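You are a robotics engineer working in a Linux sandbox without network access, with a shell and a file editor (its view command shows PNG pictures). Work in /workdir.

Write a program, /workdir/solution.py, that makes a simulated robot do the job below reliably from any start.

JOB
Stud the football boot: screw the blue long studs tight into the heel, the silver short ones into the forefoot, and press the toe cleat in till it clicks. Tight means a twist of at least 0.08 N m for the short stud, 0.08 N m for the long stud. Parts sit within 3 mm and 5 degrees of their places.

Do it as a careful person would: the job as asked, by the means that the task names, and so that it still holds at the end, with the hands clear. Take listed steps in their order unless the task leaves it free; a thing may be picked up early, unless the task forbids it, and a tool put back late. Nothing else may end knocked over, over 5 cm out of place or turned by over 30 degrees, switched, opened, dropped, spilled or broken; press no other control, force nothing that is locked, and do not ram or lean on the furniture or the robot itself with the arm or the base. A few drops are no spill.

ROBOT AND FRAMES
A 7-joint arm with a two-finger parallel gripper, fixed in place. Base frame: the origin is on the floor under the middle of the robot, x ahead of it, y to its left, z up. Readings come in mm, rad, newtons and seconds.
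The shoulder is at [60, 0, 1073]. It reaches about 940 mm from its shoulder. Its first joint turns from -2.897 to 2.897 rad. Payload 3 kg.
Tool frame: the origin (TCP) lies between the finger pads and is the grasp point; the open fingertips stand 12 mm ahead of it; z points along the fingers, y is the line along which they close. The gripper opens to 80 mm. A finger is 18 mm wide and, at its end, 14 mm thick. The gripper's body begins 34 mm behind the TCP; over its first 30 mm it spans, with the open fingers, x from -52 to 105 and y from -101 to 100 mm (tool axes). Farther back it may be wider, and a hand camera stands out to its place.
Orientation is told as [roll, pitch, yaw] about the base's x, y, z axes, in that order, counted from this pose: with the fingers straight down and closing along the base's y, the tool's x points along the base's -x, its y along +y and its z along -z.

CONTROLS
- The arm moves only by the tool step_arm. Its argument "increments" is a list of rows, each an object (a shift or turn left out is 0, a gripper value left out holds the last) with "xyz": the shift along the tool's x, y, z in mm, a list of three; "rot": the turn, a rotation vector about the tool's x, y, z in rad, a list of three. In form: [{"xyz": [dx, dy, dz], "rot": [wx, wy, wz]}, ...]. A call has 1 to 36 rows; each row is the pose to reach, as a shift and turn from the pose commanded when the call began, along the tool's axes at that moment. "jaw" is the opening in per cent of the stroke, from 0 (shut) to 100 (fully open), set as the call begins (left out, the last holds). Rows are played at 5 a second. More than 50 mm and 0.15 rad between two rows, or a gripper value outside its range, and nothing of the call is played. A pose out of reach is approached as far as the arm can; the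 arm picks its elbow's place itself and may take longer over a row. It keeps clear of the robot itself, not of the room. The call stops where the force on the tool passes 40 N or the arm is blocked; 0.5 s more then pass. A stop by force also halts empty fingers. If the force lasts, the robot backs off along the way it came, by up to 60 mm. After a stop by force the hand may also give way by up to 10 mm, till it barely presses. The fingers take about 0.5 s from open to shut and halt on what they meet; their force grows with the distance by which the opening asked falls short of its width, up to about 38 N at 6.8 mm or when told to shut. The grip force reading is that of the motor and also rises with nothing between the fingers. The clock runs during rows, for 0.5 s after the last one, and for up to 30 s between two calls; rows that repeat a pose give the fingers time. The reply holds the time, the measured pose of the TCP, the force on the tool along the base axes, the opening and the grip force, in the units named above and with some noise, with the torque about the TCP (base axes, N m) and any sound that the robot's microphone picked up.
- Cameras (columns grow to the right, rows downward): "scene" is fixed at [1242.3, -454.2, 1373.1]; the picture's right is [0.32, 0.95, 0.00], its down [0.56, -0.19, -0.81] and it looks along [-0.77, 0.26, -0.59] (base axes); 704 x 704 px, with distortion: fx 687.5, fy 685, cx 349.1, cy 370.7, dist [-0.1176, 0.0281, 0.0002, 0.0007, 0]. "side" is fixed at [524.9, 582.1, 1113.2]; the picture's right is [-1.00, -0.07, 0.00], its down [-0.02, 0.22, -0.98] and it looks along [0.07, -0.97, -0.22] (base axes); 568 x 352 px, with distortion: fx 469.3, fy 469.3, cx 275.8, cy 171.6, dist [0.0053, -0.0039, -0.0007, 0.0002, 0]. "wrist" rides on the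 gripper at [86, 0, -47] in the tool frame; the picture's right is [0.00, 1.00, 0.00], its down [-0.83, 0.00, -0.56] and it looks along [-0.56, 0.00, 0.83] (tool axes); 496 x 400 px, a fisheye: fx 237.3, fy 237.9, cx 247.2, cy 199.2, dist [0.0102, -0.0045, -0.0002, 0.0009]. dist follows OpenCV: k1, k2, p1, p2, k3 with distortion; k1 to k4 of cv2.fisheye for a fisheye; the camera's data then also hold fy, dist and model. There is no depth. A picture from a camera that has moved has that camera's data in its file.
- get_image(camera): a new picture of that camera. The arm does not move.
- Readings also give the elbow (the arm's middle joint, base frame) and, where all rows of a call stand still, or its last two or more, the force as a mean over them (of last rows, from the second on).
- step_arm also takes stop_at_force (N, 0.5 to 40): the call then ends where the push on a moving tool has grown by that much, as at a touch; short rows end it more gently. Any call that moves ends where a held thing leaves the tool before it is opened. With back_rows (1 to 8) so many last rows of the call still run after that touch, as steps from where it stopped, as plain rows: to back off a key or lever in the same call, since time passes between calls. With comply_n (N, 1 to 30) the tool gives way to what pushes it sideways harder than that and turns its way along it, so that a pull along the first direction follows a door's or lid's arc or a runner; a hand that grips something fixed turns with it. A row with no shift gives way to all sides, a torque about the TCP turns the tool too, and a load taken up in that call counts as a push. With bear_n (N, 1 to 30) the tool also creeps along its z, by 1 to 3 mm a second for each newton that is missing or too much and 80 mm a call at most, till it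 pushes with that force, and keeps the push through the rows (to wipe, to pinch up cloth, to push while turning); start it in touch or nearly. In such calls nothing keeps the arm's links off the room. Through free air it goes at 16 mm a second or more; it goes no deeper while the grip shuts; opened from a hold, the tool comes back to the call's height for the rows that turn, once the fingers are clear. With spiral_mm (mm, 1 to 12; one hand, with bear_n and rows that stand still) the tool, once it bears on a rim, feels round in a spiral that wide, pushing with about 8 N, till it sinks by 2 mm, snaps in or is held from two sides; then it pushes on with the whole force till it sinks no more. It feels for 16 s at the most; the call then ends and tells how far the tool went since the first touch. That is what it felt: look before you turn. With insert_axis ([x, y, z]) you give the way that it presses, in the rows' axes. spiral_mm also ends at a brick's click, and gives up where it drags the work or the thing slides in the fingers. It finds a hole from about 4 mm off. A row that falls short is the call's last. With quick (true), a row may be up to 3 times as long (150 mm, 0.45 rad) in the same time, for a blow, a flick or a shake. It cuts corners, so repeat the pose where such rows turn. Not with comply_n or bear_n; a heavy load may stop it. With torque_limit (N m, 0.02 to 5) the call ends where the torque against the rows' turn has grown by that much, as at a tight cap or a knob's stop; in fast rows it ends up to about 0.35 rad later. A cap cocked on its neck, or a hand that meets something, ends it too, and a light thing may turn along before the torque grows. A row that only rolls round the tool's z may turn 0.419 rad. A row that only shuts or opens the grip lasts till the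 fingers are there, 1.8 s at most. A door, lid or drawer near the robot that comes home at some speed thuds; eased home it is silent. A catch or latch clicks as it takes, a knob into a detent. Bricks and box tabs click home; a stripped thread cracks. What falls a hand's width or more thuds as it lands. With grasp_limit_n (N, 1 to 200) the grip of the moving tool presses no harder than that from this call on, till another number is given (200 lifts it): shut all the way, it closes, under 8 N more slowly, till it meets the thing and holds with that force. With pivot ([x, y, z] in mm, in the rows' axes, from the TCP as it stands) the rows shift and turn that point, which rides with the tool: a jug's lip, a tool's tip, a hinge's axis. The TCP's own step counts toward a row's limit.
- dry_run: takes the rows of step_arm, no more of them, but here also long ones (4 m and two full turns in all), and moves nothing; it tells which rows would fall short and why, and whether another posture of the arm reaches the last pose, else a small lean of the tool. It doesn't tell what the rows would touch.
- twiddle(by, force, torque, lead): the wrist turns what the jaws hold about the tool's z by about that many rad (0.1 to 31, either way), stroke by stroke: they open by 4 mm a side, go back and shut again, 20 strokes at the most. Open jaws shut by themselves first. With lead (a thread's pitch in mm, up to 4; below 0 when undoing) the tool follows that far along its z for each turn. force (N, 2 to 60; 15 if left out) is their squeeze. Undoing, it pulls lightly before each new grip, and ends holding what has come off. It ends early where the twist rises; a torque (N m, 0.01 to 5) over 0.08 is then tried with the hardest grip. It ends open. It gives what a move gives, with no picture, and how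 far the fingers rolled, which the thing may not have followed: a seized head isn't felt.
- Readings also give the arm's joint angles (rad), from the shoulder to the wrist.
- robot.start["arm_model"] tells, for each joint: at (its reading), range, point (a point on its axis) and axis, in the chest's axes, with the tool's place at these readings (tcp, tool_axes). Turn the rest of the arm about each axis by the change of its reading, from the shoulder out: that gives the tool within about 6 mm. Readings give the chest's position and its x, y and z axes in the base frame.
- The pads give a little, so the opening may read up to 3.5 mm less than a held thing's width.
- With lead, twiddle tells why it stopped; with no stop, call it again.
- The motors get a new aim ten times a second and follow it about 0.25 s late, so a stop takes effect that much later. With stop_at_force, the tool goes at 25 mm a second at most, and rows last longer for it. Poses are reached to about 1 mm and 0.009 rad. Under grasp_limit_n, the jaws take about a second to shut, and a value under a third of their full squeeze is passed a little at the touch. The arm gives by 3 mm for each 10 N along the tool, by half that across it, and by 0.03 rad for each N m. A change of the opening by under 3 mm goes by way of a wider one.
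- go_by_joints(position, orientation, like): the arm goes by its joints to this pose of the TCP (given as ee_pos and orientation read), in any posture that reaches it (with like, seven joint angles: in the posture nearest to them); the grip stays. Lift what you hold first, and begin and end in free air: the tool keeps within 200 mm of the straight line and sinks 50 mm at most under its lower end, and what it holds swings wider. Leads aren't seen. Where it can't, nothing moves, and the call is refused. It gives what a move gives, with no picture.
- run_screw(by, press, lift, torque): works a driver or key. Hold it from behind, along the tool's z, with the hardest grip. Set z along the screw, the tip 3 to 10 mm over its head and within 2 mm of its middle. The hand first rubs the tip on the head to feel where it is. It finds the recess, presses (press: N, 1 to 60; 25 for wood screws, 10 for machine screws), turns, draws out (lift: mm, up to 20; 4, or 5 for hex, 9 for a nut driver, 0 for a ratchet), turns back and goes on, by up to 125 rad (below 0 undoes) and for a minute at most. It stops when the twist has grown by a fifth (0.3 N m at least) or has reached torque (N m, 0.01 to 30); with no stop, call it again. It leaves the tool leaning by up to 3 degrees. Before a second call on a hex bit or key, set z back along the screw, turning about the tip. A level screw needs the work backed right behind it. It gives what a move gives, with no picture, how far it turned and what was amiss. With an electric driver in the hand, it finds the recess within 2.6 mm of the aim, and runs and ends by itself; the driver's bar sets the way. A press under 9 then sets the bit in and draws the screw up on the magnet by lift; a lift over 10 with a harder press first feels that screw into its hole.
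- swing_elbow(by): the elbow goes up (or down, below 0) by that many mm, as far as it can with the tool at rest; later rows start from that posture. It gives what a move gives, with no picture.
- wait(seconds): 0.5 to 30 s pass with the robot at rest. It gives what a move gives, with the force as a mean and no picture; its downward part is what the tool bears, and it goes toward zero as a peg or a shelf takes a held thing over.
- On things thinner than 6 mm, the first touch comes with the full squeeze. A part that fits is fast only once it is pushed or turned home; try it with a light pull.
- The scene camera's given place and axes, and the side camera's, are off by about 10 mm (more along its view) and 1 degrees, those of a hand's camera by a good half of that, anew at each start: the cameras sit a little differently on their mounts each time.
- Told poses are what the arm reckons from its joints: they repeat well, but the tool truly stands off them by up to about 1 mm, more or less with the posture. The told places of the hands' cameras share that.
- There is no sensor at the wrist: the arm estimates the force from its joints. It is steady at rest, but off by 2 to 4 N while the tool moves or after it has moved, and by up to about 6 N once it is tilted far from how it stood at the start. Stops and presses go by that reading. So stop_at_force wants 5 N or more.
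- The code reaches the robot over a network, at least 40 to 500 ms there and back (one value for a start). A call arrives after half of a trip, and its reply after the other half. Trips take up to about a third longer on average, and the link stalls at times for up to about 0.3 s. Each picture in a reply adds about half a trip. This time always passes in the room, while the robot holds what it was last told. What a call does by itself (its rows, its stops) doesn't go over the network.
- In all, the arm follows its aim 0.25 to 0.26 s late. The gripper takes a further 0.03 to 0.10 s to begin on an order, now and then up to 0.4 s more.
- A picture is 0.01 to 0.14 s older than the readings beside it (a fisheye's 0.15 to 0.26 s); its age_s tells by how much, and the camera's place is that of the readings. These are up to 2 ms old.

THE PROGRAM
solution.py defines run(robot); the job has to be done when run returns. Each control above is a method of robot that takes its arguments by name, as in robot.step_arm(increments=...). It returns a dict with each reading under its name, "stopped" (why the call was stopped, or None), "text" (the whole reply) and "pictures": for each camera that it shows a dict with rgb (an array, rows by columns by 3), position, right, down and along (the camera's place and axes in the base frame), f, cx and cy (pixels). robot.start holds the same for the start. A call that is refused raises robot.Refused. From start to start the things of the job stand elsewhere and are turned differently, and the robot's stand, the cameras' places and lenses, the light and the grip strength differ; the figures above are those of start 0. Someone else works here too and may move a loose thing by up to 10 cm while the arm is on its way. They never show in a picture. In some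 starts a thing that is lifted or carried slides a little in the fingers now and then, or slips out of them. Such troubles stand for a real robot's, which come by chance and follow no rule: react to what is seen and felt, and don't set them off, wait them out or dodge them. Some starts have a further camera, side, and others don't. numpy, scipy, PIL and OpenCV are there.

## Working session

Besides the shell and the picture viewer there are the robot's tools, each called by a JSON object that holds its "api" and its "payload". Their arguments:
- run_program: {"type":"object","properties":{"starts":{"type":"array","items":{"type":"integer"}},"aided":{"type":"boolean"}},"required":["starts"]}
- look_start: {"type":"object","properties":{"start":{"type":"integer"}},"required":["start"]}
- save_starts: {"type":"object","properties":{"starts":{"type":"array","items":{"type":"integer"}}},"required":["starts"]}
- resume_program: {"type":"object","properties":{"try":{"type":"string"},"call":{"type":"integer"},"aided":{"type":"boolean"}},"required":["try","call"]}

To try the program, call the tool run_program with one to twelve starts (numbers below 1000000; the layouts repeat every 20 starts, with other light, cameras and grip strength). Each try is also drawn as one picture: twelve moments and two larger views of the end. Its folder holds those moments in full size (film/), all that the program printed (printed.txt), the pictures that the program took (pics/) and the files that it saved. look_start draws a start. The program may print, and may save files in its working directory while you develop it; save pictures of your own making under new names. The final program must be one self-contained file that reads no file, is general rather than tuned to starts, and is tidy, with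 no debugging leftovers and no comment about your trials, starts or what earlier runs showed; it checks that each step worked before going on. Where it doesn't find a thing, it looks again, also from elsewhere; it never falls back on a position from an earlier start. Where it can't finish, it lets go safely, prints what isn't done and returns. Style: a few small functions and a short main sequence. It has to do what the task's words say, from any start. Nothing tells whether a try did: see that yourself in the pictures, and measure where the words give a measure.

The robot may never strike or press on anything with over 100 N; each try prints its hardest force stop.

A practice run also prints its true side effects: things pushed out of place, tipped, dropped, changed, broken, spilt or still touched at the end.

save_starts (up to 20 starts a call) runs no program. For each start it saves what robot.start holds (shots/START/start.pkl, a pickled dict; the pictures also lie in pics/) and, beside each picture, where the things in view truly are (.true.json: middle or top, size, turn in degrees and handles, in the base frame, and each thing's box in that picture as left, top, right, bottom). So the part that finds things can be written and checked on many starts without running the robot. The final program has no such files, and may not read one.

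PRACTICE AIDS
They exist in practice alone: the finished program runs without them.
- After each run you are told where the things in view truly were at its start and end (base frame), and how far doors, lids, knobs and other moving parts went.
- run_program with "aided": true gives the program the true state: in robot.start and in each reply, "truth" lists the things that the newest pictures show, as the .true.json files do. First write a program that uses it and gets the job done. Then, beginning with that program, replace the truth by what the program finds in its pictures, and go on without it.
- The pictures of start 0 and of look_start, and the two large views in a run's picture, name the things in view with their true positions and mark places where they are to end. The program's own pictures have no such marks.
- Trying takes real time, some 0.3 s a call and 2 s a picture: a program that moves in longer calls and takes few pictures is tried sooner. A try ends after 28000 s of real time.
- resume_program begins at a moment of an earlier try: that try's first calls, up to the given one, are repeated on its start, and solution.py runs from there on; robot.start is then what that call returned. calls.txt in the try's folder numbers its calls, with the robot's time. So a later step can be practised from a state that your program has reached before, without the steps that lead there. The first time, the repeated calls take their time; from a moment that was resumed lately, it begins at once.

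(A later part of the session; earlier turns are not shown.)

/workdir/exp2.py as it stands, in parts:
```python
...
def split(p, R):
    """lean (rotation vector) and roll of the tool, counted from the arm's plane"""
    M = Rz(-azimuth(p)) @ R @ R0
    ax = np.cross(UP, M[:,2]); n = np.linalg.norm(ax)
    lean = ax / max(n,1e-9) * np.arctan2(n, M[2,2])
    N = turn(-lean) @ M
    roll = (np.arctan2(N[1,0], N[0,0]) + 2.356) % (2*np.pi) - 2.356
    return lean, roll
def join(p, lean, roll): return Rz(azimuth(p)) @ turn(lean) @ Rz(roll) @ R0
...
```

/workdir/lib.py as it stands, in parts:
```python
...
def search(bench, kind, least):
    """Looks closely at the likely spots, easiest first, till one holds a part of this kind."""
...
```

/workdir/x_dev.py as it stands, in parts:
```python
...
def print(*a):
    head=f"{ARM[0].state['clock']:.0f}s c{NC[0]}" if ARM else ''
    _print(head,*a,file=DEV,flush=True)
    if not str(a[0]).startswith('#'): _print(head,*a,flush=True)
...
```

{"api": "run_program", "payload": {"starts": [94,95,96,93,99,97,85,80,89,92,101,82], "aided": true}}

```text
start 94: the program ran to its end; ended at 3447 s after 822 calls; force stops 0; side effects: none; picture: runs/028_start94/film.png
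truly, at the start (base frame, mm): football boot middle [602.0, 486.0, 792.0], turned -151.0 degrees; short stud middle [738.0, 219.0, 729.0], turned -90.0 degrees; short stud middle [899.0, 237.0, 728.0], turned 168.0 degrees; short stud middle [682.0, 252.0, 729.0], turned 29.0 degrees; short stud middle [673.0, 351.0, 729.0], turned 149.0 degrees; long stud middle [727.0, 379.0, 732.0], turned 167.0 degrees; long stud middle [765.0, 307.0, 742.0], turned -46.0 degrees; toe cleat middle [767.0, 185.0, 730.0], turned 123.0 degrees
truly, at the end (base frame, mm): football boot middle [601.0, 486.0, 792.0], turned -151.0 degrees; short stud middle [522.0, 480.0, 869.0], turned -105.0 degrees; short stud middle [556.0, 418.0, 869.0], turned -111.0 degrees; short stud middle [568.0, 508.0, 869.0], turned 16.0 degrees; short stud middle [601.0, 448.0, 869.0], turned 68.0 degrees; long stud middle [667.0, 552.0, 871.0], turned 73.0 degrees; long stud middle [692.0, 506.0, 871.0], turned -111.0 degrees; toe cleat middle [507.0, 428.0, 870.0], turned -152.0 degrees; stud block middle [764.0, 277.0, 731.0], turned -46.0 degrees; bamboo lacing stick middle [597.0, 774.0, 722.0], turned 110.0 degrees
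truly, parts that move: shoe cleaner spray trigger turns from 0 (shut) to 20 (open) degrees: -0 at the start, -0 to -0 on the way, -0 at the end
640s c108 Trying again: the stud did not screw tight.
795s c135 Trying again: the stud did not screw tight.
1240s c201 Trying again: the stud did not screw tight.
1687s c266 Trying again: the stud did not screw tight.
2592s c458 Trying again: the cleat did not click.
2665s c491 Trying again: the cleat did not click.
2740s c524 Trying again: the cleat did not click.
2814s c556 Trying again: the cleat did not click.
2889s c589 Trying again: the cleat did not click.
2965s c621 Trying again: the cleat did not click.
3040s c654 Trying again: the cleat did not click.
3116s c686 Trying again: the cleat did not click.
3204s c720 Trying again: the cleat did not click.
3281s c752 Trying again: the cleat did not click.
3356s c785 Trying again: the cleat did not click.
3444s c821 The boot is studded.
3447s c822 real 5709 cpu 217 MB 194

start 95: the program ran to its end; ended at 2538 s after 643 calls; force stops 0; side effects: none; picture: runs/028_start95/film.png
truly, at the start (base frame, mm): football boot middle [535.0, 393.0, 792.0], turned 21.0 degrees; short stud middle [719.0, 229.0, 729.0], turned -158.0 degrees; short stud middle [756.0, 207.0, 729.0], turned 139.0 degrees; short stud middle [638.0, 164.0, 729.0], turned 104.0 degrees; short stud middle [861.0, 107.0, 729.0], turned -91.0 degrees; long stud middle [668.0, 206.0, 728.0], turned 139.0 degrees; long stud middle [799.0, 168.0, 732.0], turned 138.0 degrees; toe cleat middle [824.0, 156.0, 726.0], turned 139.0 degrees
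truly, at the end (base frame, mm): football boot middle [535.0, 392.0, 792.0], turned 21.0 degrees; short stud middle [614.0, 388.0, 869.0], turned -56.0 degrees; short stud middle [589.0, 454.0, 869.0], turned 129.0 degrees; short stud middle [541.0, 430.0, 869.0], turned 10.0 degrees; short stud middle [565.0, 367.0, 869.0], turned 67.0 degrees; long stud middle [442.0, 385.0, 871.0], turned 15.0 degrees; long stud middle [461.0, 336.0, 871.0], turned -49.0 degrees; toe cleat middle [636.0, 438.0, 869.0], turned 20.0 degrees; bamboo lacing stick middle [598.0, 633.0, 722.0], turned 110.0 degrees; cream polishing rag middle [887.0, 558.0, 726.0], its own corners [[813.0, 521.0, 723.0], [816.0, 521.0, 729.0], [912.0, 634.0, 729.0], [909.0, 635.0, 723.0]], 55% lying open; black canvas shoe middle [840.0, 654.0, 764.0], turned -146.0 degrees; stud block middle [741.0, 125.0, 731.0], turned -48.0 degrees; white sneaker middle [598.0, 803.0, 773.0], turned -9.0 degrees; black canvas shoe middle [819.0, 762.0, 764.0], turned 39.0 degrees
truly, parts that move: shoe cleaner spray trigger turns from 0 (shut) to 20 (open) degrees: -0 at the start, -0 to -0 on the way, -0 at the end
1339s c361 Trying again: the stud did not screw tight.
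1708s c451 Trying again: the stud did not screw tight.
solution.py:927: RuntimeWarning: invalid value encountered in arccos
  print('#seat', seat, (off @ pose.R).round(1), round(score, 2), 'lean', np.degrees(np.arccos(-pose.R[2, 2])).round())
2535s c642 The boot is studded.
2537s c643 real 4306 cpu 192 MB 200

start 96: the program ran to its end; ended at 2341 s after 468 calls; force stops 0; side effects: none; picture: runs/028_start96/film.png
truly, at the start (base frame, mm): football boot middle [376.0, 555.0, 792.0], turned -73.0 degrees; short stud middle [535.0, 478.0, 729.0], turned -56.0 degrees; short stud middle [606.0, 403.0, 740.0], turned -12.0 degrees; short stud middle [645.0, 394.0, 740.0], turned -12.0 degrees; short stud middle [528.0, 357.0, 729.0], turned 69.0 degrees; long stud middle [612.0, 357.0, 732.0], turned -92.0 degrees; long stud middle [664.0, 483.0, 728.0], turned 60.0 degrees; toe cleat middle [768.0, 473.0, 726.0], turned -171.0 degrees
truly, at the end (base frame, mm): football boot middle [376.0, 554.0, 792.0], turned -73.0 degrees; short stud middle [367.0, 476.0, 869.0], turned -34.0 degrees; short stud middle [413.0, 546.0, 869.0], turned 87.0 degrees; short stud middle [349.0, 526.0, 869.0], turned 91.0 degrees; short stud middle [434.0, 496.0, 869.0], turned 143.0 degrees; long stud middle [375.0, 648.0, 871.0], turned -85.0 degrees; long stud middle [325.0, 632.0, 871.0], turned 36.0 degrees; toe cleat middle [415.0, 450.0, 869.0], turned 107.0 degrees; stud block middle [630.0, 420.0, 731.0], turned -12.0 degrees; bamboo lacing stick middle [175.0, 670.0, 722.0], turned 155.0 degrees; shoe cleaner spray trigger middle [831.0, 610.0, 900.0], turned to -0.0 degrees (shut 0.0, open 20.0); sponge middle [750.0, 650.0, 736.0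]
truly, parts that move: shoe cleaner spray trigger turns from 0 (shut) to 20 (open) degrees: -0 at the start, -0 to -0 on the way, -0 at the end
2339s c467 The boot is studded.
2341s c468 real 4150 cpu 125 MB 191

start 93: the program ran to its end; ended at 2934 s after 872 calls; force stops 0; side effects: none; picture: runs/028_start93/film.png
truly, at the start (base frame, mm): football boot middle [457.0, 419.0, 792.0], turned 9.0 degrees; short stud middle [589.0, 130.0, 729.0], turned 156.0 degrees; short stud middle [655.0, 255.0, 729.0], turned -141.0 degrees; short stud middle [532.0, 208.0, 729.0], turned 32.0 degrees; short stud middle [660.0, 67.0, 729.0], turned -75.0 degrees; long stud middle [580.0, 267.0, 728.0], turned -44.0 degrees; long stud middle [679.0, 215.0, 732.0], turned 32.0 degrees; toe cleat middle [747.0, 180.0, 730.0], turned -81.0 degrees; stud block middle [636.0, 170.0, 731.0], turned -45.0 degrees
truly, at the end (base frame, mm): football boot middle [456.0, 419.0, 792.0], turned 8.0 degrees; short stud middle [479.0, 387.0, 869.0], turned 131.0 degrees; short stud middle [532.0, 397.0, 869.0], turned 11.0 degrees; short stud middle [470.0, 454.0, 869.0], turned 79.0 degrees; short stud middle [522.0, 466.0, 869.0], turned -103.0 degrees; long stud middle [371.0, 380.0, 871.0], turned 79.0 degrees; long stud middle [364.0, 433.0, 871.0], turned 22.0 degrees; toe cleat middle [564.0, 440.0, 869.0], turned 8.0 degrees; stud block middle [636.0, 170.0, 731.0], turned -45.0 degrees; cream polishing rag middle [781.0, 593.0, 726.0], its own corners [[707.0, 556.0, 723.0], [710.0, 557.0, 729.0], [806.0, 670.0, 729.0], [803.0, 671.0, 723.0]], 55% lying open; bamboo lacing stick middle [491.0, 668.0, 722.0], turned 110.0 degrees;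 black canvas shoe middle [734.0, 690.0, 764.0], turned -146.0 degrees; sponge middle [884.0, 248.0, 736.0]; shoe cleaner spray trigger middle [913.0, 162.0, 900.0], turned to -0.0 degrees (shut 0.0, open 20.0); brown dusting brush middle [947.0, 403.0, 737.0], turned 43.0 degrees
truly, parts that move: shoe cleaner spray trigger turns from 0 (shut) to 20 (open) degrees: -0 at the start, -0 to -0 on the way, -0 at the end
554s c183 Trying again: the stud did not find its socket.
solution.py:927: RuntimeWarning: invalid value encountered in arccos
  print('#seat', seat, (off @ pose.R).round(1), round(score, 2), 'lean', np.degrees(np.arccos(-pose.R[2, 2])).round())
2315s c571 Trying again: the cleat did not click.
2687s c753 Trying again: the toe cleat did not meet the boot.
2857s c835 Trying again: the cleat did not click.
2932s c871 The boot is studded.
2934s c872 real 5079 cpu 241 MB 202

start 99: the program ran to its end; ended at 2376 s after 562 calls; force stops 0; side effects: none; picture: runs/028_start99/film.png
truly, at the start (base frame, mm): football boot middle [36.0, 702.0, 792.0], turned 58.0 degrees; short stud middle [114.0, 561.0, 729.0], turned 23.0 degrees; short stud middle [288.0, 466.0, 729.0], turned -75.0 degrees; short stud middle [216.0, 386.0, 729.0], turned 13.0 degrees; short stud middle [253.0, 419.0, 729.0], turned -15.0 degrees; long stud middle [179.0, 589.0, 728.0], turned 94.0 degrees; long stud middle [79.0, 506.0, 732.0], turned -121.0 degrees; toe cleat middle [282.0, 531.0, 730.0], turned -69.0 degrees; shoe cleaner spray trigger middle [453.0, 480.0, 900.0], turned to -0.0 degrees (shut 0.0, open 20.0); shoe cleaner spray middle [481.0, 467.0, 832.0], turned -25.0 degrees; stud block middle [177.0, 488.0, 731.0], turned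 -45.0 degrees; sponge middle [424.0, 566.0, 736.0]
truly, at the end (base frame, mm): football boot middle [36.0, 702.0, 792.0], turned 58.0 degrees; short stud middle [101.0, 747.0, 869.0], turned 56.0 degrees; short stud middle [17.0, 735.0, 869.0], turned 3.0 degrees; short stud middle [75.0, 700.0, 869.0], turned -3.0 degrees; short stud middle [42.0, 784.0, 869.0], turned -59.0 degrees; long stud middle [-34.0, 640.0, 871.0], turned 67.0 degrees; long stud middle [11.0, 612.0, 871.0], turned -176.0 degrees; toe cleat middle [89.0, 799.0, 869.0], turned 59.0 degrees; bamboo lacing stick middle [32.0, 986.0, 722.0], turned 110.0 degrees; cream polishing rag middle [322.0, 911.0, 726.0], its own corners [[248.0, 874.0, 723.0], [250.0, 875.0, 729.0], [347.0, 988.0, 729.0], [343.0, 988.0, 723.0]], 55% lying open; black canvas shoe middle [275.0, 1008.0, 764.0], turned -146.0 degrees; stud block middle [177.0, 488.0, 731.0], turned -45.0 degrees; black canvas shoe middle [254.0, 1116.0, 764.0], turned 39.0 degrees; white sneaker middle [32.0, 1157.0, 773.0], turned -9.0 degrees; brown dusting brush middle [488.0, 721.0, 737.0], turned 43.0 degrees
truly, parts that move: shoe cleaner spray trigger turns from 0 (shut) to 20 (open) degrees: -0 at the start, -0 to -0 on the way, -0 at the end
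2061s c400 Trying again: the cleat did not click.
2374s c561 The boot is studded.
2376s c562 real 4211 cpu 172 MB 197

start 97: the program ran to its end; ended at 3405 s after 925 calls; force stops 0; side effects: none; picture: runs/028_start97/film.png
truly, at the start (base frame, mm): football boot middle [374.0, 641.0, 792.0], turned 41.0 degrees; short stud middle [496.0, 403.0, 729.0], turned 174.0 degrees; short stud middle [700.0, 370.0, 729.0], turned -127.0 degrees; short stud middle [706.0, 349.0, 729.0], turned 132.0 degrees; short stud middle [689.0, 239.0, 728.0], turned 93.0 degrees; long stud middle [612.0, 246.0, 732.0], turned 99.0 degrees; long stud middle [527.0, 413.0, 732.0], turned -177.0 degrees; toe cleat middle [594.0, 434.0, 730.0], turned -128.0 degrees
truly, at the end (base frame, mm): football boot middle [374.0, 640.0, 792.0], turned 41.0 degrees; short stud middle [367.0, 677.0, 869.0], turned -16.0 degrees; short stud middle [450.0, 664.0, 869.0], turned -151.0 degrees; short stud middle [411.0, 627.0, 869.0], turned 149.0 degrees; short stud middle [404.0, 717.0, 869.0], turned -85.0 degrees; long stud middle [324.0, 562.0, 871.0], turned 94.0 degrees; long stud middle [290.0, 601.0, 871.0], turned 99.0 degrees; toe cleat middle [454.0, 718.0, 869.0], turned -139.0 degrees; bamboo lacing stick middle [456.0, 845.0, 722.0], turned 110.0 degrees; black canvas shoe middle [698.0, 867.0, 764.0], turned -146.0 degrees; cream polishing rag middle [746.0, 770.0, 726.0], its own corners [[672.0, 733.0, 723.0], [674.0, 734.0, 729.0], [770.0, 847.0, 729.0], [767.0, 847.0, 723.0]], 55% lying open; white sneaker middle [456.0, 1015.0, 773.0], turned -9.0 degrees; black canvas shoe middle [678.0, 975.0, 764.0], turned 39.0 degrees; striped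 lace middle [411.0, 1044.0, 750.0]; stud block middle [601.0, 347.0, 731.0], turned -45.0 degrees
truly, parts that move: shoe cleaner spray trigger turns from 0 (shut) to 20 (open) degrees: -0 at the start, -0 to -0 on the way, -0 at the end
134s c54 Trying again: the arm did not get where it was sent.
664s c224 Trying again: the stud did not screw tight.
985s c285 Trying again: the stud did not screw tight.
1265s c399 Trying again: the arm did not get where it was sent.
1776s c545 Trying again: the stud did not screw tight.
solution.py:927: RuntimeWarning: invalid value encountered in arccos
  print('#seat', seat, (off @ pose.R).round(1), round(score, 2), 'lean', np.degrees(np.arccos(-pose.R[2, 2])).round())
2609s c706 Trying again: the stud did not screw tight.
3403s c924 The boot is studded.
3405s c925 real 5581 cpu 330 MB 199

start 85: the program ran to its end; ended at 1963 s after 869 calls; force stops 0; side effects: none; picture: runs/028_start85/film.png
truly, at the start (base frame, mm): football boot middle [280.0, 630.0, 794.0], turned -96.0 degrees; short stud middle [479.0, 322.0, 729.0], turned -177.0 degrees; short stud middle [335.0, 334.0, 729.0], turned -82.0 degrees; short stud middle [307.0, 360.0, 729.0], turned 117.0 degrees; short stud middle [407.0, 441.0, 729.0], turned -3.0 degrees; long stud middle [361.0, 464.0, 732.0], turned 170.0 degrees; long stud middle [399.0, 247.0, 732.0], turned 87.0 degrees; toe cleat middle [434.0, 382.0, 746.0], turned 28.0 degrees
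truly, at the end (base frame, mm): football boot middle [264.0, 643.0, 794.0], turned -88.0 degrees; short stud middle [479.0, 322.0, 729.0], turned -177.0 degrees; short stud middle [335.0, 334.0, 729.0], turned -82.0 degrees; short stud middle [307.0, 360.0, 729.0], turned 117.0 degrees; short stud middle [407.0, 441.0, 729.0], turned -3.0 degrees; long stud middle [287.0, 732.0, 874.0], turned -112.0 degrees; long stud middle [389.0, 238.0, 732.0], turned -5.0 degrees; toe cleat middle [434.0, 382.0, 746.0], turned 28.0 degrees; bamboo lacing stick middle [210.0, 848.0, 722.0], turned 118.0 degrees; black canvas shoe middle [486.0, 867.0, 764.0], turned -146.0 degrees; cream polishing rag middle [533.0, 770.0, 726.0], its own corners [[459.0, 733.0, 723.0], [462.0, 733.0, 729.0], [558.0, 847.0, 729.0], [555.0, 847.0, 723.0]], 55% lying open; white sneaker middle [244.0, 1015.0, 773.0], turned -9.0 degrees; black canvas shoe middle [465.0, 975.0, 764.0], turned 39.0 degrees; striped lace middle [199.0, 1044.0, 749.0]; stud block middle [389.0, 365.0, 731.0], turned -40.0 degrees
truly, parts that move: shoe cleaner spray trigger turns from 0 (shut) to 20 (open) degrees: -0 at the start, -0 to -0 on the way, -0 at the end
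197s c88 Trying again: the stud did not find its socket.
307s c147 Trying again: the hand met something on its way down.
443s c222 Trying again: the hand met something on its way down.
573s c292 Trying again: the hand met something on its way down.
759s c389 Trying again: the hand met something on its way down.
1005s c517 Trying again: the hand met something on its way down.
1204s c622 Trying again: the hand met something on its way down.
1458s c671 Trying again: the long stud is not home.
1548s c704 Trying again: the long stud is not home.
1629s c736 Trying again: the long stud is not home.
1710s c769 Trying again: the long stud is not home.
1798s c801 Trying again: the long stud is not home.
1878s c834 Trying again: the long stud is not home.
1961s c868 Trying again: the long stud is not home.
1961s c868 Not done: long stud, long stud, short stud, short stud, short stud, short stud, toe cleat (the long stud would not go in).
1962s c869 real 3605 cpu 247 MB 199

start 80: the program ran to its end; ended at 1003 s after 245 calls; force stops 1, the hardest at 40 N; side effects: none; picture: runs/028_start80/film.png
truly, at the start (base frame, mm): football boot middle [746.0, -48.0, 792.0], turned -103.0 degrees; short stud middle [734.0, -434.0, 729.0], turned 177.0 degrees; short stud middle [611.0, -408.0, 729.0], turned 46.0 degrees; short stud middle [648.0, -450.0, 740.0], turned -90.0 degrees; short stud middle [637.0, -546.0, 729.0], turned 73.0 degrees; long stud middle [731.0, -341.0, 732.0], turned -158.0 degrees; long stud middle [744.0, -472.0, 728.0], turned -110.0 degrees; toe cleat middle [649.0, -356.0, 746.0], turned 14.0 degrees
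truly, at the end (base frame, mm): football boot middle [746.0, -48.0, 792.0], turned -103.0 degrees; short stud middle [774.0, -73.0, 869.0], turned -36.0 degrees; short stud middle [611.0, -408.0, 729.0], turned 46.0 degrees; short stud middle [648.0, -450.0, 740.0], turned -90.0 degrees; short stud middle [637.0, -546.0, 729.0], turned 73.0 degrees; long stud middle [793.0, 33.0, 871.0], turned -27.0 degrees; long stud middle [741.0, 46.0, 871.0], turned -86.0 degrees; toe cleat middle [649.0, -356.0, 746.0], turned 14.0 degrees; shoe cleaner spray trigger middle [860.0, -631.0, 900.0], turned to -0.0 degrees (shut 0.0, open 20.0); stud block middle [670.0, -430.0, 731.0], turned -90.0 degrees; shoe cleaner spray middle [870.0, -660.0, 832.0], turned -70.0 degrees; sponge middle [900.0, -550.0, 736.0]; pale buffing brush middle [995.0, -610.0, 737.0], turned -95.0 degrees
truly, parts that move: shoe cleaner spray trigger turns from 0 (shut) to 20 (open) degrees: -0 at the start, -0 to -0 on the way, -0 at the end
996s c239 Trying again: the arm did not get where it was sent.
1003s c245 Not done: short stud, short stud, short stud, toe cleat (row 1 steps farther than a row can; nothing moved).
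1003s c245 real 1666 cpu 80 MB 193

start 89: the program ran to its end; ended at 4224 s after 1240 calls; force stops 0; side effects: toe cleat is still touched; picture: runs/028_start89/film.png
truly, at the start (base frame, mm): football boot middle [35.0, 710.0, 792.0], turned 129.0 degrees; short stud middle [276.0, 727.0, 729.0], turned -24.0 degrees; short stud middle [496.0, 651.0, 728.0], turned 32.0 degrees; short stud middle [408.0, 645.0, 740.0], turned 0.0 degrees; short stud middle [261.0, 643.0, 729.0], turned 47.0 degrees; long stud middle [353.0, 734.0, 732.0], turned 77.0 degrees; long stud middle [394.0, 597.0, 728.0], turned 34.0 degrees; toe cleat middle [460.0, 728.0, 730.0], turned -175.0 degrees; stud block middle [388.0, 667.0, 731.0], turned 0.0 degrees
truly, at the end (base frame, mm): football boot middle [35.0, 710.0, 792.0], turned 129.0 degrees; short stud middle [50.0, 746.0, 869.0], turned -59.0 degrees; short stud middle [-40.0, 743.0, 869.0], turned -52.0 degrees; short stud middle [-3.0, 704.0, 869.0], turned -115.0 degrees; short stud middle [14.0, 787.0, 869.0], turned -177.0 degrees; long stud middle [71.0, 624.0, 871.0], turned -2.0 degrees; long stud middle [112.0, 658.0, 871.0], turned 115.0 degrees; toe cleat middle [-40.0, 793.0, 951.0], turned -50.0 degrees; bamboo lacing stick middle [-75.0, 920.0, 722.0], turned 155.0 degrees; white sneaker middle [-195.0, 1041.0, 773.0], turned 36.0 degrees; striped lace middle [-247.0, 1029.0, 750.0]; black canvas shoe middle [81.0, 1107.0, 764.0], turned -101.0 degrees; cream polishing rag middle [183.0, 1072.0, 726.0], its own corners [[157.0, 993.0, 723.0], [158.0, 995.0, 729.0], [146.0, 1144.0, 729.0], [144.0, 1142.0, 723.0]], 55% lying open; black canvas shoe middle [-10.0, 1168.0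, 764.0], turned 84.0 degrees
truly, parts that move: shoe cleaner spray trigger turns from 0 (shut) to 20 (open) degrees: -0 at the start, -0 to -0 on the way, -0 at the end
206s c90 Trying again: the stud did not find its socket.
2909s c690 Trying again: the cleat did not click.
3233s c817 Trying again: the cleat did not click.
3413s c895 Trying again: the toe cleat did not meet the boot.
3486s c927 Trying again: the cleat did not click.
3559s c958 Trying again: the cleat did not click.
3632s c989 Trying again: the cleat did not click.
3705s c1021 Trying again: the cleat did not click.
3777s c1052 Trying again: the cleat did not click.
3849s c1083 Trying again: the cleat did not click.
3925s c1114 Trying again: the cleat did not click.
4000s c1145 Trying again: the cleat did not click.
4074s c1177 Trying again: the cleat did not click.
4148s c1208 Trying again: the cleat did not click.
4222s c1239 Trying again: the cleat did not click.
4222s c1239 Not done: toe cleat (the toe cleat would not go in).
4224s c1240 real 6434 cpu 401 MB 201

start 92: the program crashed; ended at 2569 s after 598 calls; force stops 0; side effects: none; picture: runs/028_start92/film.png
truly, at the start (base frame, mm): football boot middle [572.0, 524.0, 792.0], turned 105.0 degrees; short stud middle [857.0, 239.0, 729.0], turned -90.0 degrees; short stud middle [786.0, 316.0, 729.0], turned -140.0 degrees; short stud middle [657.0, 336.0, 729.0], turned -16.0 degrees; short stud middle [806.0, 195.0, 729.0], turned -87.0 degrees; long stud middle [709.0, 229.0, 732.0], turned -101.0 degrees; long stud middle [666.0, 270.0, 732.0], turned -157.0 degrees; toe cleat middle [728.0, 307.0, 746.0], turned -133.0 degrees
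truly, at the end (base frame, mm): football boot middle [571.0, 523.0, 792.0], turned 106.0 degrees; short stud middle [857.0, 239.0, 729.0], turned -90.0 degrees; short stud middle [515.0, 583.0, 869.0], turned 81.0 degrees; short stud middle [534.0, 532.0, 869.0], turned -101.0 degrees; short stud middle [599.0, 551.0, 869.0], turned -164.0 degrees; long stud middle [620.0, 444.0, 871.0], turned -112.0 degrees; long stud middle [569.0, 430.0, 871.0], turned -107.0 degrees; toe cleat middle [728.0, 307.0, 746.0], turned -133.0 degrees; stud block middle [742.0, 276.0, 731.0], turned -45.0 degrees; sponge middle [990.0, 354.0, 736.0]; shoe cleaner spray trigger middle [1019.0, 268.0, 900.0], turned to -0.0 degrees (shut 0.0, open 20.0); shoe cleaner spray middle [1046.0, 255.0, 832.0], turned -25.0 degrees; pale buffing brush middle [1099.0, 379.0, 737.0], turned -50.0 degrees; brown dusting brush middle [1053.0, 510.0, 737.0], turned 43.0 degrees; cream polishing rag middle [887.0, 700.0, 726.0], its own corners [[813.0, 663.0, 723.0], [816.0, 663.0, 729.0], [912.0, 776.0, 729.0], [909.0, 777.0, 723.0]], 55% lying open
truly, parts that move: shoe cleaner spray trigger turns from 0 (shut) to 20 (open) degrees: -0 at the start, -0 to -0 on the way, -0 at the end
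2569s c598 real 4520 cpu 293 MB 200
Traceback (most recent call last):
  File "solution.py", line 1097, in run
    try: _run(robot)
         ~~~~^^^^^^^
  File "solution.py", line 1055, in run
    fit(bench, seat)
    ~~~^^^^^^^^^^^^^
  File "solution.py", line 1023, in fit
    held = fetch(bench, kind)
  File "solution.py", line 887, in fetch
    part = locate(bench, kind)
  File "solution.py", line 829, in locate
    part = search(bench, kind, least)
  File "solution.py", line 818, in search
    found = [part for part in bench.inspect(guess) if part.kind == kind and gap(part.pose.p, guess) < 30]
                              ~~~~~~~~~~~~~^^^^^^^
  File "solution.py", line 708, in inspect
    part = identify(spot, views, self.block)
  File "solution.py", line 555, in identify
    return max((fit_part(kind, tilt, level(point, foot), views, floor) for kind, tilt, foot, floor in guesses),
  File "solution.py", line 555, in <genexpr>
    return max((fit_part(kind, tilt, level(point, foot), views, floor) for kind, tilt, foot, floor in guesses),
                ~~~~~~~~^^^^^^^^^^^^^^^^^^^^^^^^^^^^^^^^^^^^^^^^^^^^^^
  File "solution.py", line 506, in fit_part
    (score, fit, pose), heading = max(
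                                  ~~~^
  File "solution.py", line 507, in <genexpr>
    ((match(shape, shape.resting(tilt, h, point), views, shifts, floor - .2), h) for h in headings),
      ~~~~~^^^^^^^^^^^^^^^^^^^^^^^^^^^^^^^^^^^^^^^^^^^^^^^^^^^^^^^^^^^^^^^^^
  File "solution.py", line 498, in match
    return total.max(), total.max() / length + .45, pose.shifted(shifts.reshape(-1, 3)[total.argmax()])
           ^^^^^^^^^
AttributeError: 'int' object has no attribute 'max'

start 101: the program ran to its end; ended at 2214 s after 558 calls; force stops 0; side effects: none; picture: runs/028_start101/film.png
truly, at the start (base frame, mm): football boot middle [414.0, 445.0, 792.0], turned 71.0 degrees; short stud middle [553.0, 292.0, 729.0], turned 55.0 degrees; short stud middle [494.0, 237.0, 729.0], turned 45.0 degrees; short stud middle [703.0, 209.0, 729.0], turned -125.0 degrees; short stud middle [590.0, 137.0, 729.0], turned 29.0 degrees; long stud middle [617.0, 102.0, 732.0], turned -95.0 degrees; long stud middle [668.0, 118.0, 728.0], turned 62.0 degrees; toe cleat middle [662.0, 230.0, 730.0], turned -43.0 degrees; stud block middle [601.0, 205.0, 731.0], turned -45.0 degrees
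truly, at the end (base frame, mm): football boot middle [414.0, 445.0, 792.0], turned 71.0 degrees; short stud middle [468.0, 504.0, 869.0], turned -39.0 degrees; short stud middle [453.0, 452.0, 869.0], turned -43.0 degrees; short stud middle [389.0, 474.0, 869.0], turned -115.0 degrees; short stud middle [402.0, 526.0, 869.0], turned 27.0 degrees; long stud middle [360.0, 369.0, 871.0], turned -99.0 degrees; long stud middle [410.0, 352.0, 871.0], turned -44.0 degrees; toe cleat middle [444.0, 552.0, 869.0], turned -109.0 degrees; bamboo lacing stick middle [456.0, 704.0, 722.0], turned 110.0 degrees; black canvas shoe middle [699.0, 725.0, 764.0], turned -146.0 degrees; white sneaker middle [456.0, 874.0, 773.0], turned -9.0 degrees; cream polishing rag middle [746.0, 629.0, 726.0], its own corners [[672.0, 592.0, 723.0], [674.0, 592.0, 729.0], [771.0, 705.0, 729.0], [767.0, 706.0, 723.0]], 55% lying open; striped lace middle [411.0, 902.0, 750.0]; stud block middle [601.0, 205.0, 731.0], turned -45.0 degrees; black canvas shoe middle [678.0, 833.0, 764.0], turned 39.0 degrees
truly, parts that move: shoe cleaner spray trigger turns from 0 (shut) to 20 (open) degrees: -0 at the start, -0 to -0 on the way, -0 at the end
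1021s c320 Trying again: the stud did not find its socket.
solution.py:927: RuntimeWarning: invalid value encountered in arccos
  print('#seat', seat, (off @ pose.R).round(1), round(score, 2), 'lean', np.degrees(np.arccos(-pose.R[2, 2])).round())
2212s c557 The boot is studded.
2214s c558 real 3951 cpu 164 MB 199

start 82: the program ran to its end; ended at 3100 s after 774 calls; force stops 1, the hardest at 40 N; side effects: none; picture: runs/028_start82/film.png
truly, at the start (base frame, mm): football boot middle [432.0, -441.0, 792.0], turned -41.0 degrees; short stud middle [297.0, -552.0, 729.0], turned 13.0 degrees; short stud middle [156.0, -693.0, 729.0], turned -73.0 degrees; short stud middle [98.0, -622.0, 729.0], turned -106.0 degrees; short stud middle [206.0, -688.0, 729.0], turned -106.0 degrees; long stud middle [263.0, -574.0, 742.0], turned -135.0 degrees; long stud middle [197.0, -509.0, 728.0], turned 82.0 degrees; toe cleat middle [183.0, -602.0, 746.0], turned -81.0 degrees
truly, at the end (base frame, mm): football boot middle [433.0, -441.0, 792.0], turned -41.0 degrees; short stud middle [468.0, -429.0, 869.0], turned -76.0 degrees; short stud middle [424.0, -479.0, 869.0], turned -171.0 degrees; short stud middle [512.0, -461.0, 869.0], turned 46.0 degrees; short stud middle [417.0, -536.0, 729.0], turned 9.0 degrees; long stud middle [383.0, -362.0, 871.0], turned -78.0 degrees; long stud middle [348.0, -402.0, 871.0], turned 96.0 degrees; toe cleat middle [183.0, -602.0, 746.0], turned -81.0 degrees; white sneaker middle [874.0, -457.0, 773.0], turned -99.0 degrees; striped lace middle [902.0, -411.0, 750.0]; bamboo lacing stick middle [704.0, -456.0, 722.0], turned 20.0 degrees; blue palm brush middle [977.0, -577.0, 735.0],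 turned -110.0 degrees; black canvas shoe middle [833.0, -678.0, 764.0], turned -51.0 degrees; white lace middle [921.0, -632.0, 726.0]; black canvas shoe middle [725.0, -699.0, 764.0], turned 124.0 degrees; white lace middle [937.0, -647.0, 734.0]
truly, parts that move: shoe cleaner spray trigger turns from 0 (shut) to 20 (open) degrees: -0 at the start, -0 to -0 on the way, -0 at the end
1492s c293 Trying again: the arm did not get where it was sent.
1837s c353 Trying again: the stud did not screw tight.
3088s c773 Not done: short stud, toe cleat (no short stud is to be found).
3100s c774 real 5222 cpu 503 MB 199
```

```bash
cd /workdir
for s in 94 95 96 97 82 85; do echo == $s; grep -E '#(twiddle|spiral|seated|contact|seat )' runs/028_start$s/dev.txt | sed -e 's/the twist at the wrist rose to the torque asked for/TORQ/' -e 's/stopped in row 3: it sank and bears.*/SANK/' -e 's/np.float64//g' | awk '/#twiddle/{printf "%s/%s%s ", $4,$5,($NF=="TORQ"?"T":($NF=="None"?"":"!"$NF)); next} /#seat /{printf "\n%s seat%s ",$1,$4; next} /#seated/{printf "| "; next}' ; echo; done | cut -c1-330
```

```text
== 94

136s seat0 14.992/7 14.992/6 7.679/6T 2.723/3T 1.501/3T | 
416s seat1 14.992/7 14.992/6 7.697/5T 3.299/6T 0.367/1!nothing | 2.583/6T 8.604/6!nothing | 0.035/2T | 
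926s seat2 14.992/7 14.992/6 7.575/6T 5.096/9T 3.159/8T 2.688/4!nothing | 0.035/2T | 
1376s seat3 14.992/7 14.992/6 7.575/6T 4.049/7T 2.967/6T 2.077/5T 2.094/5T | 1.065/3T | 
1952s seat4 14.992/7 14.992/6 8.779/8T 1.065/4T | 
2220s seat5 14.992/7 14.992/6 7.575/6T 2.129/6T 14.992/6 0.559/2T | 
2571s seat6 | | | | | | | | | | | | 
== 95

351s seat0 14.992/7 14.992/6 7.697/6T 2.845/5T 0.035/2T | 
878s seat1 14.992/7 14.992/6 7.697/5T 2.88/7T 0.035/2T | 
1159s seat2 14.992/7 14.992/6 13.09/5!nothing | 0.017/2T | 
1536s seat3 14.992/7 14.992/6 10.28/6!nothing | 1.012/4T | 
1846s seat4 14.992/7 14.992/6 8.604/9T 1.047/5T | 
2121s seat5 14.992/7 14.992/6 14.992/7 0.925/4T | 
2511s seat6 | 
== 96

134s seat0 14.992/7 14.992/6 9.529/8 0.035/2T | 
592s seat1 14.992/7 14.992/6 10.612/10 0.035/2T | 
862s seat2 14.992/7 14.992/6 8.779/8T 6.091/9T 9.372/9 0.035/2T | 
1230s seat3 14.992/7 14.992/6 8.36/8T 3.386/5T 0.768/2T | 
1519s seat4 14.992/7 14.992/6 9.39/9T 6.161/8T 1.065/4T | 
1906s seat5 14.992/6 14.992/6 7.487/6T 2.094/5T 0.017/2T | 
2312s seat6 | 
== 97
| 
459s seat0 14.992/7 14.992/6 7.767/6T 5.445/3!nothing | 0.035/2T | 
785s seat1 14.992/7 14.992/6 13.038/7!nothing | 1.082/4T | 
1556s seat2 14.992/7 14.992/6 8.587/6T 8.063/5!nothing | 2.513/4T 12.584/7 1.85/3T | 
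2068s seat3 14.992/7 14.992/6 10.455/9 1.082/4T | 
2403s seat4 14.992/7 14.992/6 11.432/8T 3.944/2!nothing | 0.035/2T | 
2944s seat5 14.992/7 14.992/6 11.484/9T 5.376/5T 4.782/6T 3.613/4T 0.75/2T | 
3378s seat6 | 
== 82

117s seat0 14.992/7 14.992/6 8.535/8T 3.386/5T 0.733/2T | 
571s seat1 14.992/6 14.992/6 7.487/5T 4.102/4T 3.107/7T 3.578/4T 0.035/2T | 
902s seat2 14.992/7 14.992/6 7.749/6T 3.403/5T 0.035/2T | 
1177s seat3 14.992/7 14.992/6 8.221/5T 6.964/12T 1.082/4T | | 
1597s seat4 14.992/7 14.992/6 8.36/8T 12.095/8!nothing | 0.035/2T | 
== 85

176s seat0 | 
303s seat0 | 
439s seat0 | 
569s seat0 | 
756s seat0 | 
1002s seat0 | 
1200s seat0 | 14.992/7 14.992/6 8.133/5T 0.035/2T | | 1.588/4T | | 0.559/2T | | 0.559/2T | | 1.588/4T | | 0.559/2T | | 0.559/2T | 
```

```bash
cd /workdir && grep -h '#heard' runs/028_*/dev.txt | awk '{print $4,$5,$6}' | sort | uniq -c; for s in 94 97 101 99; do echo == $s $(grep -m1 '#width' runs/028_start$s/dev.txt | awk '{print "force",$NF}'); grep -E '#(twiddle|spiral|contact|seat )' runs/028_start$s/dev.txt | python -c "
import sys,re
for l in sys.stdin:
    v=re.search(r'\[(.*?)\]',l).group(1).split(); w=l.split()
    if '#seat' in l: print('\nseat',w[3],','.join(v[:2]),l.split(']')[1].split()[0],'L'+w[-1],end=' ')
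    elif '#contact' in l: print('c',v[2],end=' ')
    elif '#spiral' in l: print('sp',','.join(v),end=' | ')
    else: print(f\"{float(w[3]):.1f}{'T' if 'torque' in l else '!' if 'nothing' in l else ''}@{v[2]}\",end=' ')
"; echo; done | cut -c1-250
```

```text
      6 pop  
     12 snap  
      1 thud  
      1 thud, thud 
== 94 force 40.9

seat 0 0.2,1.3 0.78 L4.0 c 1. sp 0.4,-0.4,1.1 | 15.0@1.1 15.0@1.5 7.7T@2. 2.7T@1.2 1.5T@0.5 
seat 1 0.3,0.1 0.7 L6.0 c -0.8 sp -0.4,-0.5,0.3 | 15.0@0.5 15.0@2. 7.7T@1.8 3.3T@-6.5 0.4!@-11.3 2.6T@-3.1 8.6!@-17.2 0.0T@-0.6 
seat 2 -0.7,-1.2 0.87 L0.0 c 0.2 sp 1.6,-0.3,0.2 | 15.0@0.8 15.0@2.1 7.6T@3. 5.1T@2.4 3.2T@1. 2.7!@-5.8 0.0T@0. 
seat 3 0.5,-0.1 0.82 L0.0 c 0.9 sp -0.8,0.,0.9 | 15.0@1. 15.0@3. 7.6T@3.3 4.0T@2.6 3.0T@2.5 2.1T@2.1 2.1T@1.7 1.1T@-0.7 
seat 4 -0.3,-0.2 0.82 L0.0 c 1.6 sp 0.2,-0.2,1.7 | 15.0@2.9 15.0@3.6 8.8T@5. 1.1T@4.9 
seat 5 0.2,-0.3 0.78 L0.0 c -0. sp -0.,0.4,-0. | 15.0@0.3 15.0@1.4 7.6T@1.2 2.1T@0.9 15.0@1.7 0.6T@1.7 
seat 6 0.9,1.5 1.06 L0.0 c 6.2 
== 97 force 41.0

seat 0 -0.5,0.3 1.04 L0.0 c 0.7 sp 0.9,0.9,0.7 | 15.0@0.5 15.0@0.5 7.8T@1.4 5.4!@-10.7 0.0T@-0.2 
seat 1 0.8,-0.3 1.08 L0.0 c 1.1 sp -0.3,0.5,1. | 15.0@0.7 15.0@1.7 13.0!@-11.2 1.1T@-1.6 
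seat 2 0.6,0.2 1.07 L0.0 c 2.2 sp 0.8,0.6,2.3 | 15.0@1.2 15.0@1.4 8.6T@1.5 8.1!@-5.6 2.5T@-0.4 12.6@-0.8 1.9T@-1.3 
seat 3 0.2,-0.4 1.09 L0.0 c 1.7 sp -0.4,1.,1.9 | 15.0@1.5 15.0@2.2 10.5@2.4 1.1T@2.2 
seat 4 0.4,0.6 1.02 Lnan c 1.2 sp 0.2,0.9,1.2 | 15.0@1.3 15.0@1.9 11.4T@1.8 3.9!@-4.9 0.0T@-0.3 
seat 5 -1.1,-0.6 0.91 L0.0 c 1.6 sp -0.1,1.1,1.8 | 15.0@2.2 15.0@1.9 11.5T@2.1 5.4T@2.3 4.8T@2. 3.6T@2.2 0.8T@2.5 
seat 6 0.9,-1.3 0.91 L5.0 c 3.7 
== 101 force 41.3

seat 0 1.,-0.3 0.85 L0.0 c -0.7 sp 0.1,-0.2,-0.7 | 15.0@1.4 15.0@2.8 7.5T@3.3 2.7T@2.9 1.1T@2.9 
seat 1 0.3,0.3 0.8 L0.0 c 0.5 sp -0.2,-0.3,0.5 | 15.0@2.9 15.0@5.2 7.7T@5.6 0.0T@5.6 
seat 2 -1.,-0.5 0.79 L0.0 c 0. sp 0.9,0.,0.1 | 15.0@1.9 15.0@3.7 7.8T@4.6 0.0T@4.5 
seat 3 0.6,-0. 0.76 Lnan c 0.7 sp -0.,0.2,0.8 | 15.0@3. 15.0@4.9 7.3T@5.8 0.0T@5.8 
seat 4 -0.1,-0.5 0.9 L0.0 c -0.1 sp -0.,0.5,-0.1 | 15.0@1.8 15.0@3. 7.3T@2.4 4.1T@2.2 2.2T@2.3 0.8T@1.9 
seat 5 0.7,0.3 0.66 L0.0 c 0.1 sp 0.2,0.2,0. | 15.0@2.1 15.0@3.8 7.3T@5.1 1.1T@5.2 
seat 6 1.5,2.1 0.73 L0.0 c -0.8 
== 99 force 35.2

seat 0 -1.,0.4 1.0 L0.0 c 0.9 sp -0.4,-0.8,1. | 15.0@2.9 15.0@5.5 7.6T@6.5 0.0T@6.5 
seat 1 0.3,0.5 0.91 L0.0 c 0.6 sp -0.2,-0.8,0.6 | 15.0@2.8 15.0@4.3 7.6T@6.2 9.4T@6.9 0.0T@6.9 
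seat 2 0.5,-0.8 1.07 L0.0 c -0.6 sp 0.4,-1.4,0.5 | 15.0@1.4 15.0@2.9 7.4T@3.8 6.1T@3.4 9.1@3.4 0.0T@3.5 
seat 3 1.,-0. 0.96 L0.0 c 0. sp -0.2,-0.8,0.1 | 15.0@2. 15.0@4.3 7.6T@5. 1.1T@5.1 
seat 4 -1.2,-1. 1.02 L0.0 c 0.7 sp -0.1,-0.7,0.6 | 15.0@1.9 15.0@4. 8.7T@5.2 1.1T@4.4 
seat 5 0.5,0.2 1.01 L0.0 c 0.3 sp 0.4,-0.6,0.3 | 15.0@1.9 15.0@4.3 9.7T@4.7 2.9T@4.7 0.0T@4.8 
seat 6 0.6,-1.6 0.82 L0.0 c 1. 
seat 6 -0.3,0.3 0.82 L1.0 c 4.6 
```

```bash
cd /workdir && for s in 94 93 99 89 95 96 97 101; do echo == $s; awk '/#seat 6/{p=1} p' runs/028_start$s/dev.txt | grep -E '#(press|heard|contact|seat |seated)|Trying' | sed -e 's/stopped in row [0-9]*: //' -e 's/; the commanded.*//' | cut -d' ' -f2- | cut -c1-135 | head -$([ $s = 93 -o $s = 89 ] && echo 22 || echo 9); done
```

```text
== 94
c450 #seat 6 [0.9 1.5 0. ] 1.06 lean 0.0
c452 #heard snap
c452 #contact [-0.9  1.   6.2]
c454 #press 8 None [-1.   0.9  6.2] it sank and bears again, or is held from two sides
c455 #press 16 None [-1.   0.9  6.2] None
c457 #press 26 None [-1.   0.9  6.2] None
c458 Trying again: the cleat did not click.
c481 #seated [(262, 1.01), (477, 1.17), (227, 0.79), (181, 0.72), (140, 0.66)] [0.  0.6 3.8]
c487 #press 8 None [0.1 0.9 0.1] it sank and bears again, or is held from two sides
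== 93
c563 #seat 6 [ 0.7 -0.6 -0. ] 0.93 lean 0.0
c565 #contact [-0.1 -0.   0.5]
c567 #press 8 None [ 0.8 -1.9  2.1] it sank and bears again, or is held from two sides
c568 #press 16 None [ 0.7 -1.9  2.5] None
c570 #press 26 None [ 1.  -2.   2.7] None
c571 Trying again: the cleat did not click.
c603 #seated [(-60, 0.32), (-51, 0.37), (-93, 0.31), (-70, 0.35), (-125, 0.27)] [1.6 0.4 3.8]
c751 #seat 6 [ 0.5 -0.5 -0. ] 0.83 lean 0.0
c753 #heard snap
c753 Trying again: the toe cleat did not meet the boot.
c754 #heard pop
c786 #seated [(-42, 0.36), (-22, 0.42), (-60, 0.36), (-87, 0.32), (-110, 0.29)] [2.  2.6 3.8]
c827 #seat 6 [-0.6 -1.1 -0. ] 0.86 lean 0.0
c829 #heard snap
c829 #contact [ 1.  -1.1  5.8]
c831 #press 8 None [ 1.  -1.   5.9] it sank and bears again, or is held from two sides
c832 #press 16 None [ 1.  -1.   5.9] None
c834 #press 26 None [ 1.  -1.1  5.9] None
c835 Trying again: the cleat did not click.
c858 #seated [(130, 0.73), (460, 1.14), (421, 1.08), (169, 0.7), (119, 0.62)] [0.4 0.  3.8]
c862 #heard pop
c863 #heard snap
== 99
c392 #seat 6 [ 0.6 -1.6  0. ] 0.82 lean 0.0
c394 #contact [ 0.9 -0.3  1. ]
c396 #press 8 None [1.1 0.2 0.8] it sank and bears again, or is held from two sides
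c397 #press 16 None [1.2 0.  1.6] None
c399 #press 26 None [1.2 0.  1.8] None
c400 Trying again: the cleat did not click.
c433 #seated [(16, 0.48), (-6, 0.44), (-16, 0.43), (-76, 0.34), (-81, 0.33)] [-0.3  0.6  3.8]
c549 #seat 6 [-0.3  0.3 -0. ] 0.82 lean 1.0
c551 #contact [ 0.5 -0.3  4.6]
== 89
c682 #seat 6 [1.1 0.9 0. ] 0.96 lean 0.0
c684 #heard snap
c684 #contact [ 0.5 -0.4  5.4]
c686 #press 8 None [ 0.6 -0.5  5.6] it sank and bears again, or is held from two sides
c687 #press 16 None [ 0.6 -0.5  5.6] None
c689 #press 26 None [ 0.6 -0.5  5.6] None
c690 Trying again: the cleat did not click.
c691 #heard pop
c734 #seated [(-32, 0.39), (-44, 0.39), (-77, 0.35), (-95, 0.32), (-62, 0.36)] [-1.7  0.   3.8]
c809 #seat 6 [ 0.2 -0.3 -0. ] 0.88 lean 0.0
c811 #heard snap
c811 #contact [-0.  0.  6.]
c813 #press 8 None [0.1 0.  6. ] it sank and bears again, or is held from two sides
c814 #press 16 None [0.1 0.  6.1] None
c816 #press 26 None [0.1 0.  6.1] None
c817 Trying again: the cleat did not click.
c818 #heard pop
c862 #seated [(-22, 0.41), (-31, 0.41), (-63, 0.36), (-103, 0.31), (-40, 0.39)] [-1.   1.   3.8]
c893 #seat 6 [0.  0.3 0. ] 0.86 lean 0.0
c895 #heard snap
c895 Trying again: the toe cleat did not meet the boot.
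c918 #seated [(226, 0.9), (450, 1.08), (247, 0.79), (135, 0.63), (182, 0.7)] [0.6 0.6 3.8]
== 95
c630 #seat 6 [0.9 0.8 0. ] 0.86 lean 0.0
c632 #contact [-0.2 -0.4  3.8]
c634 #heard snap
c634 #press 8 snap [-0.5 -0.9  4.8] it sank and bears again, or is held from two sides
c642 #seated [(201, 0.85), (474, 1.13), (356, 0.96), (177, 0.7), (110, 0.6)] [ 0.4 -0.6  3.8]
== 96
c455 #seat 6 [ 1.9  1.4 -0. ] 1.15 lean 0.0
c457 #contact [ 0.2 -0.2  0.5]
c459 #heard snap
c459 #press 8 snap [-3.4 -0.6  6.7] it sank and bears again, or is held from two sides
c467 #seated [(277, 1.0), (484, 1.13), (232, 0.77), (75, 0.55), (133, 0.63)] [-1.  -0.6  3.8]
== 97
c912 #seat 6 [ 0.9 -1.3  0.1] 0.91 lean 5.0
c914 #contact [-1.8  0.1  3.7]
c916 #heard snap
c916 #press 8 snap [-3.1  0.2  7. ] it sank and bears again, or is held from two sides
c924 #seated [(341, 1.15), (339, 0.94), (155, 0.67), (145, 0.65), (117, 0.61)] [-0.6  1.   3.8]
== 101
c545 #seat 6 [ 1.5  2.1 -0. ] 0.73 lean 0.0
c547 #contact [ 0.6  0.5 -0.8]
c549 #heard snap
c549 #press 8 snap [-2.1 -0.   4.9] it sank and bears again, or is held from two sides
c557 #seated [(370, 1.16), (545, 1.21), (253, 0.8), (115, 0.61), (124, 0.62)] [2.  0.4 3.8]
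```

```bash
cd /workdir && cat > lg.sh <<'EOF'
#!/bin/bash
# lg.sh run_start from_call to_call
awk -v a=$2 -v b=$3 '{c=substr($2,2)+0} c>=a && c<=b' runs/$1/dev.txt | grep -Ev '#(hue|spots|oblong|block)' | awk '!/#seen/ || $NF>0.5' | sed -e 's/stopped in row [0-9]*: //' -e 's/; the commanded.*one//' -e 's/the twist at the wrist rose to the torque asked for/TORQ/' -e 's/  */ /g' | cut -d' ' -f2- | cut -c1-${4:-150}
EOF
chmod +x lg.sh; ./lg.sh 028_start85 0 300 | grep -v survey; for p in "89 65 90" "93 160 183" "101 295 320"; do set -- $p; echo == $1; ./lg.sh 028_start$1 $2 $3; done
```

```text
c22 #adjust [0.461, 0.027, 6.151, -0.013, 0.013, -0.007, 280.219, 629.633, 864.965, 0.014, -0.001, 0.008, 1.001] 43 0.46
c26 #adjust [0.416, 0.979, 4.73, -0.014, 0.013, -0.007, 280.221, 629.633, 866.662, 0.0, 0.0, 0.0, 1.001] 43 0.46
c44 #seen long stud 0 [362.2 464.4 729.5] 135 0.82
c44 #seen short stud 122 [408.2 441.8 729. ] 66 0.61
c44 #grip 1.45 margin 3.5 angles [-90. -26. -0.] in hand [ 3. -0. 10.] open 27.9 release -26
c54 #width 15.5 expected 17.9 force 34.9
c60 #set down True [ 0. -0.1 -0.2] 15.5
c69 #seen long stud 0 [255.2 358.2 729.5] 386 1.02
c69 #grip 0.31 margin 3.5 angles [-31. 0. -0.] in hand [-0. -0. 10.] open 26.6 release None
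c78 #width 15.4 expected 16.6 force 34.8
c85 #seat 0 [-0.3 -1.8 0. ] 1.01 lean 0.0
c87 #contact [ 0.3 0.6 -0. ]
c88 #spiral [-0.5 -0.3 0.2] None
c88 Trying again: the stud did not find its socket.
c88 # [317.3, 715.4, 887.1] 15.1 None
c111 #seated [(-26, 0.4), (-15, 0.42), (-8, 0.44), (48, 0.52), (85, 0.57)] [ 4. -0.6 3.8]
c127 #seen long stud 0 [399.9 247.4 729.5] 335 0.95
c127 #grip 0.31 margin 3.5 angles [-0. 0. -0.] in hand [ 0. -0. 10.] open 26.5 release None
c136 #width 15.4 expected 16.5 force 34.3
c144 #seat 0 [9. 2. 0.] 0.43 lean 0.0
c147 Trying again: the hand met something on its way down.
c147 # [319.9, 714.8, 904.0] 15.4 the force on the tool changed by as much as was asked; the commanded pose now lies on the row's line, as far along a
c155 #set down True [ 0.4 0.2 -1.2] 15.4
c181 #seated [(-37, 0.38), (-21, 0.41), (-23, 0.42), (14, 0.47), (81, 0.57)] [ 4.3 -0.6 3.8]
c201 #seen long stud 0 [405. 239. 729.5] 373 1.0
c201 #grip 0.31 margin 3.5 angles [-100. 0. -0.] in hand [ 0. -0. 10.] open 26.6 release None
c211 #width 15.5 expected 16.6 force 34.9
c219 #seat 0 [-4.3 6.7 0. ] 0.53 lean 0.0
c222 Trying again: the hand met something on its way down.
c222 # [314.6, 721.3, 903.7] 15.4 the force on the tool changed by as much as was asked; the commanded pose now lies on the row's line, as far along a
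c228 #set down True [-0.3 -0.6 -1.6] 15.4
c253 #seated [(-37, 0.38), (-15, 0.42), (-14, 0.43), (31, 0.5), (60, 0.54)] [ 6.4 -1.3 3.8]
c273 #seen long stud 0 [404.6 238.2 729.5] 365 1.0
c273 #grip 0.31 margin 3.5 angles [110. 0. -0.] in hand [ 0. -0. 10.] open 26.6 release None
c281 #width 15.5 expected 16.6 force 35.3
c289 #seat 0 [-5.2 6.7 0. ] 0.46 lean 0.0
c292 Trying again: the hand met something on its way down.
c292 # [309.0, 725.8, 904.9] 15.4 the force on the tool changed by as much as was asked; the commanded pose now lies on the row's line, as far along a
c298 #set down True [-0.1 -0.3 -1.3] 15.4
== 89
c73 #seen long stud 0 [312.7 580. 729.5] 337 0.94
c73 #grip 0.31 margin 3.5 angles [-50. 0. -0.] in hand [-0. -0. 10.] open 26.6 release None
c80 #width 15.6 expected 16.6 force 31.7
c87 #seat 0 [ 0.5 0. -0. ] 0.76 lean 0.0
c89 #contact [0.2 0.6 0.6]
c90 #spiral [0.4 0.6 0.4] None
c90 Trying again: the stud did not find its socket.
c90 # [70.7, 623.9, 884.1] 15.2 None
== 93
c163 #seen long stud 0 [495.9 154.6 729.5] 370 1.04
c163 #grip 0.31 margin 3.5 angles [-15. 0. -0.] in hand [ 0. -0. 10.] open 26.5 release None
c172 #width 15.3 expected 16.5 force 32.3
c180 #seat 1 [0.3 0.6 0. ] 0.69 lean 0.0
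c182 #contact [-0.5 -0.6 0.7]
c183 #spiral [-0.3 -0.8 0.9] None
c183 Trying again: the stud did not find its socket.
c183 # [372.6, 381.4, 884.6] 15.3 None
== 101
c303 #seen short stud 0 [742.7 126.4 729.5] 280 0.84
c303 #grip 0.31 margin 3.5 angles [25. 0. -0.] in hand [ 0. -0. 10.] open 26.6 release None
c311 #width 15.0 expected 16.6 force 40.8
c317 #seat 2 [-1. -0.5 0. ] 0.79 lean 0.0
c319 #contact [0.8 0.1 0. ]
c320 #spiral [0.9 0. 0.1] None
c320 Trying again: the stud did not find its socket.
c320 # [388.4, 473.1, 883.9] 15.0 None
```

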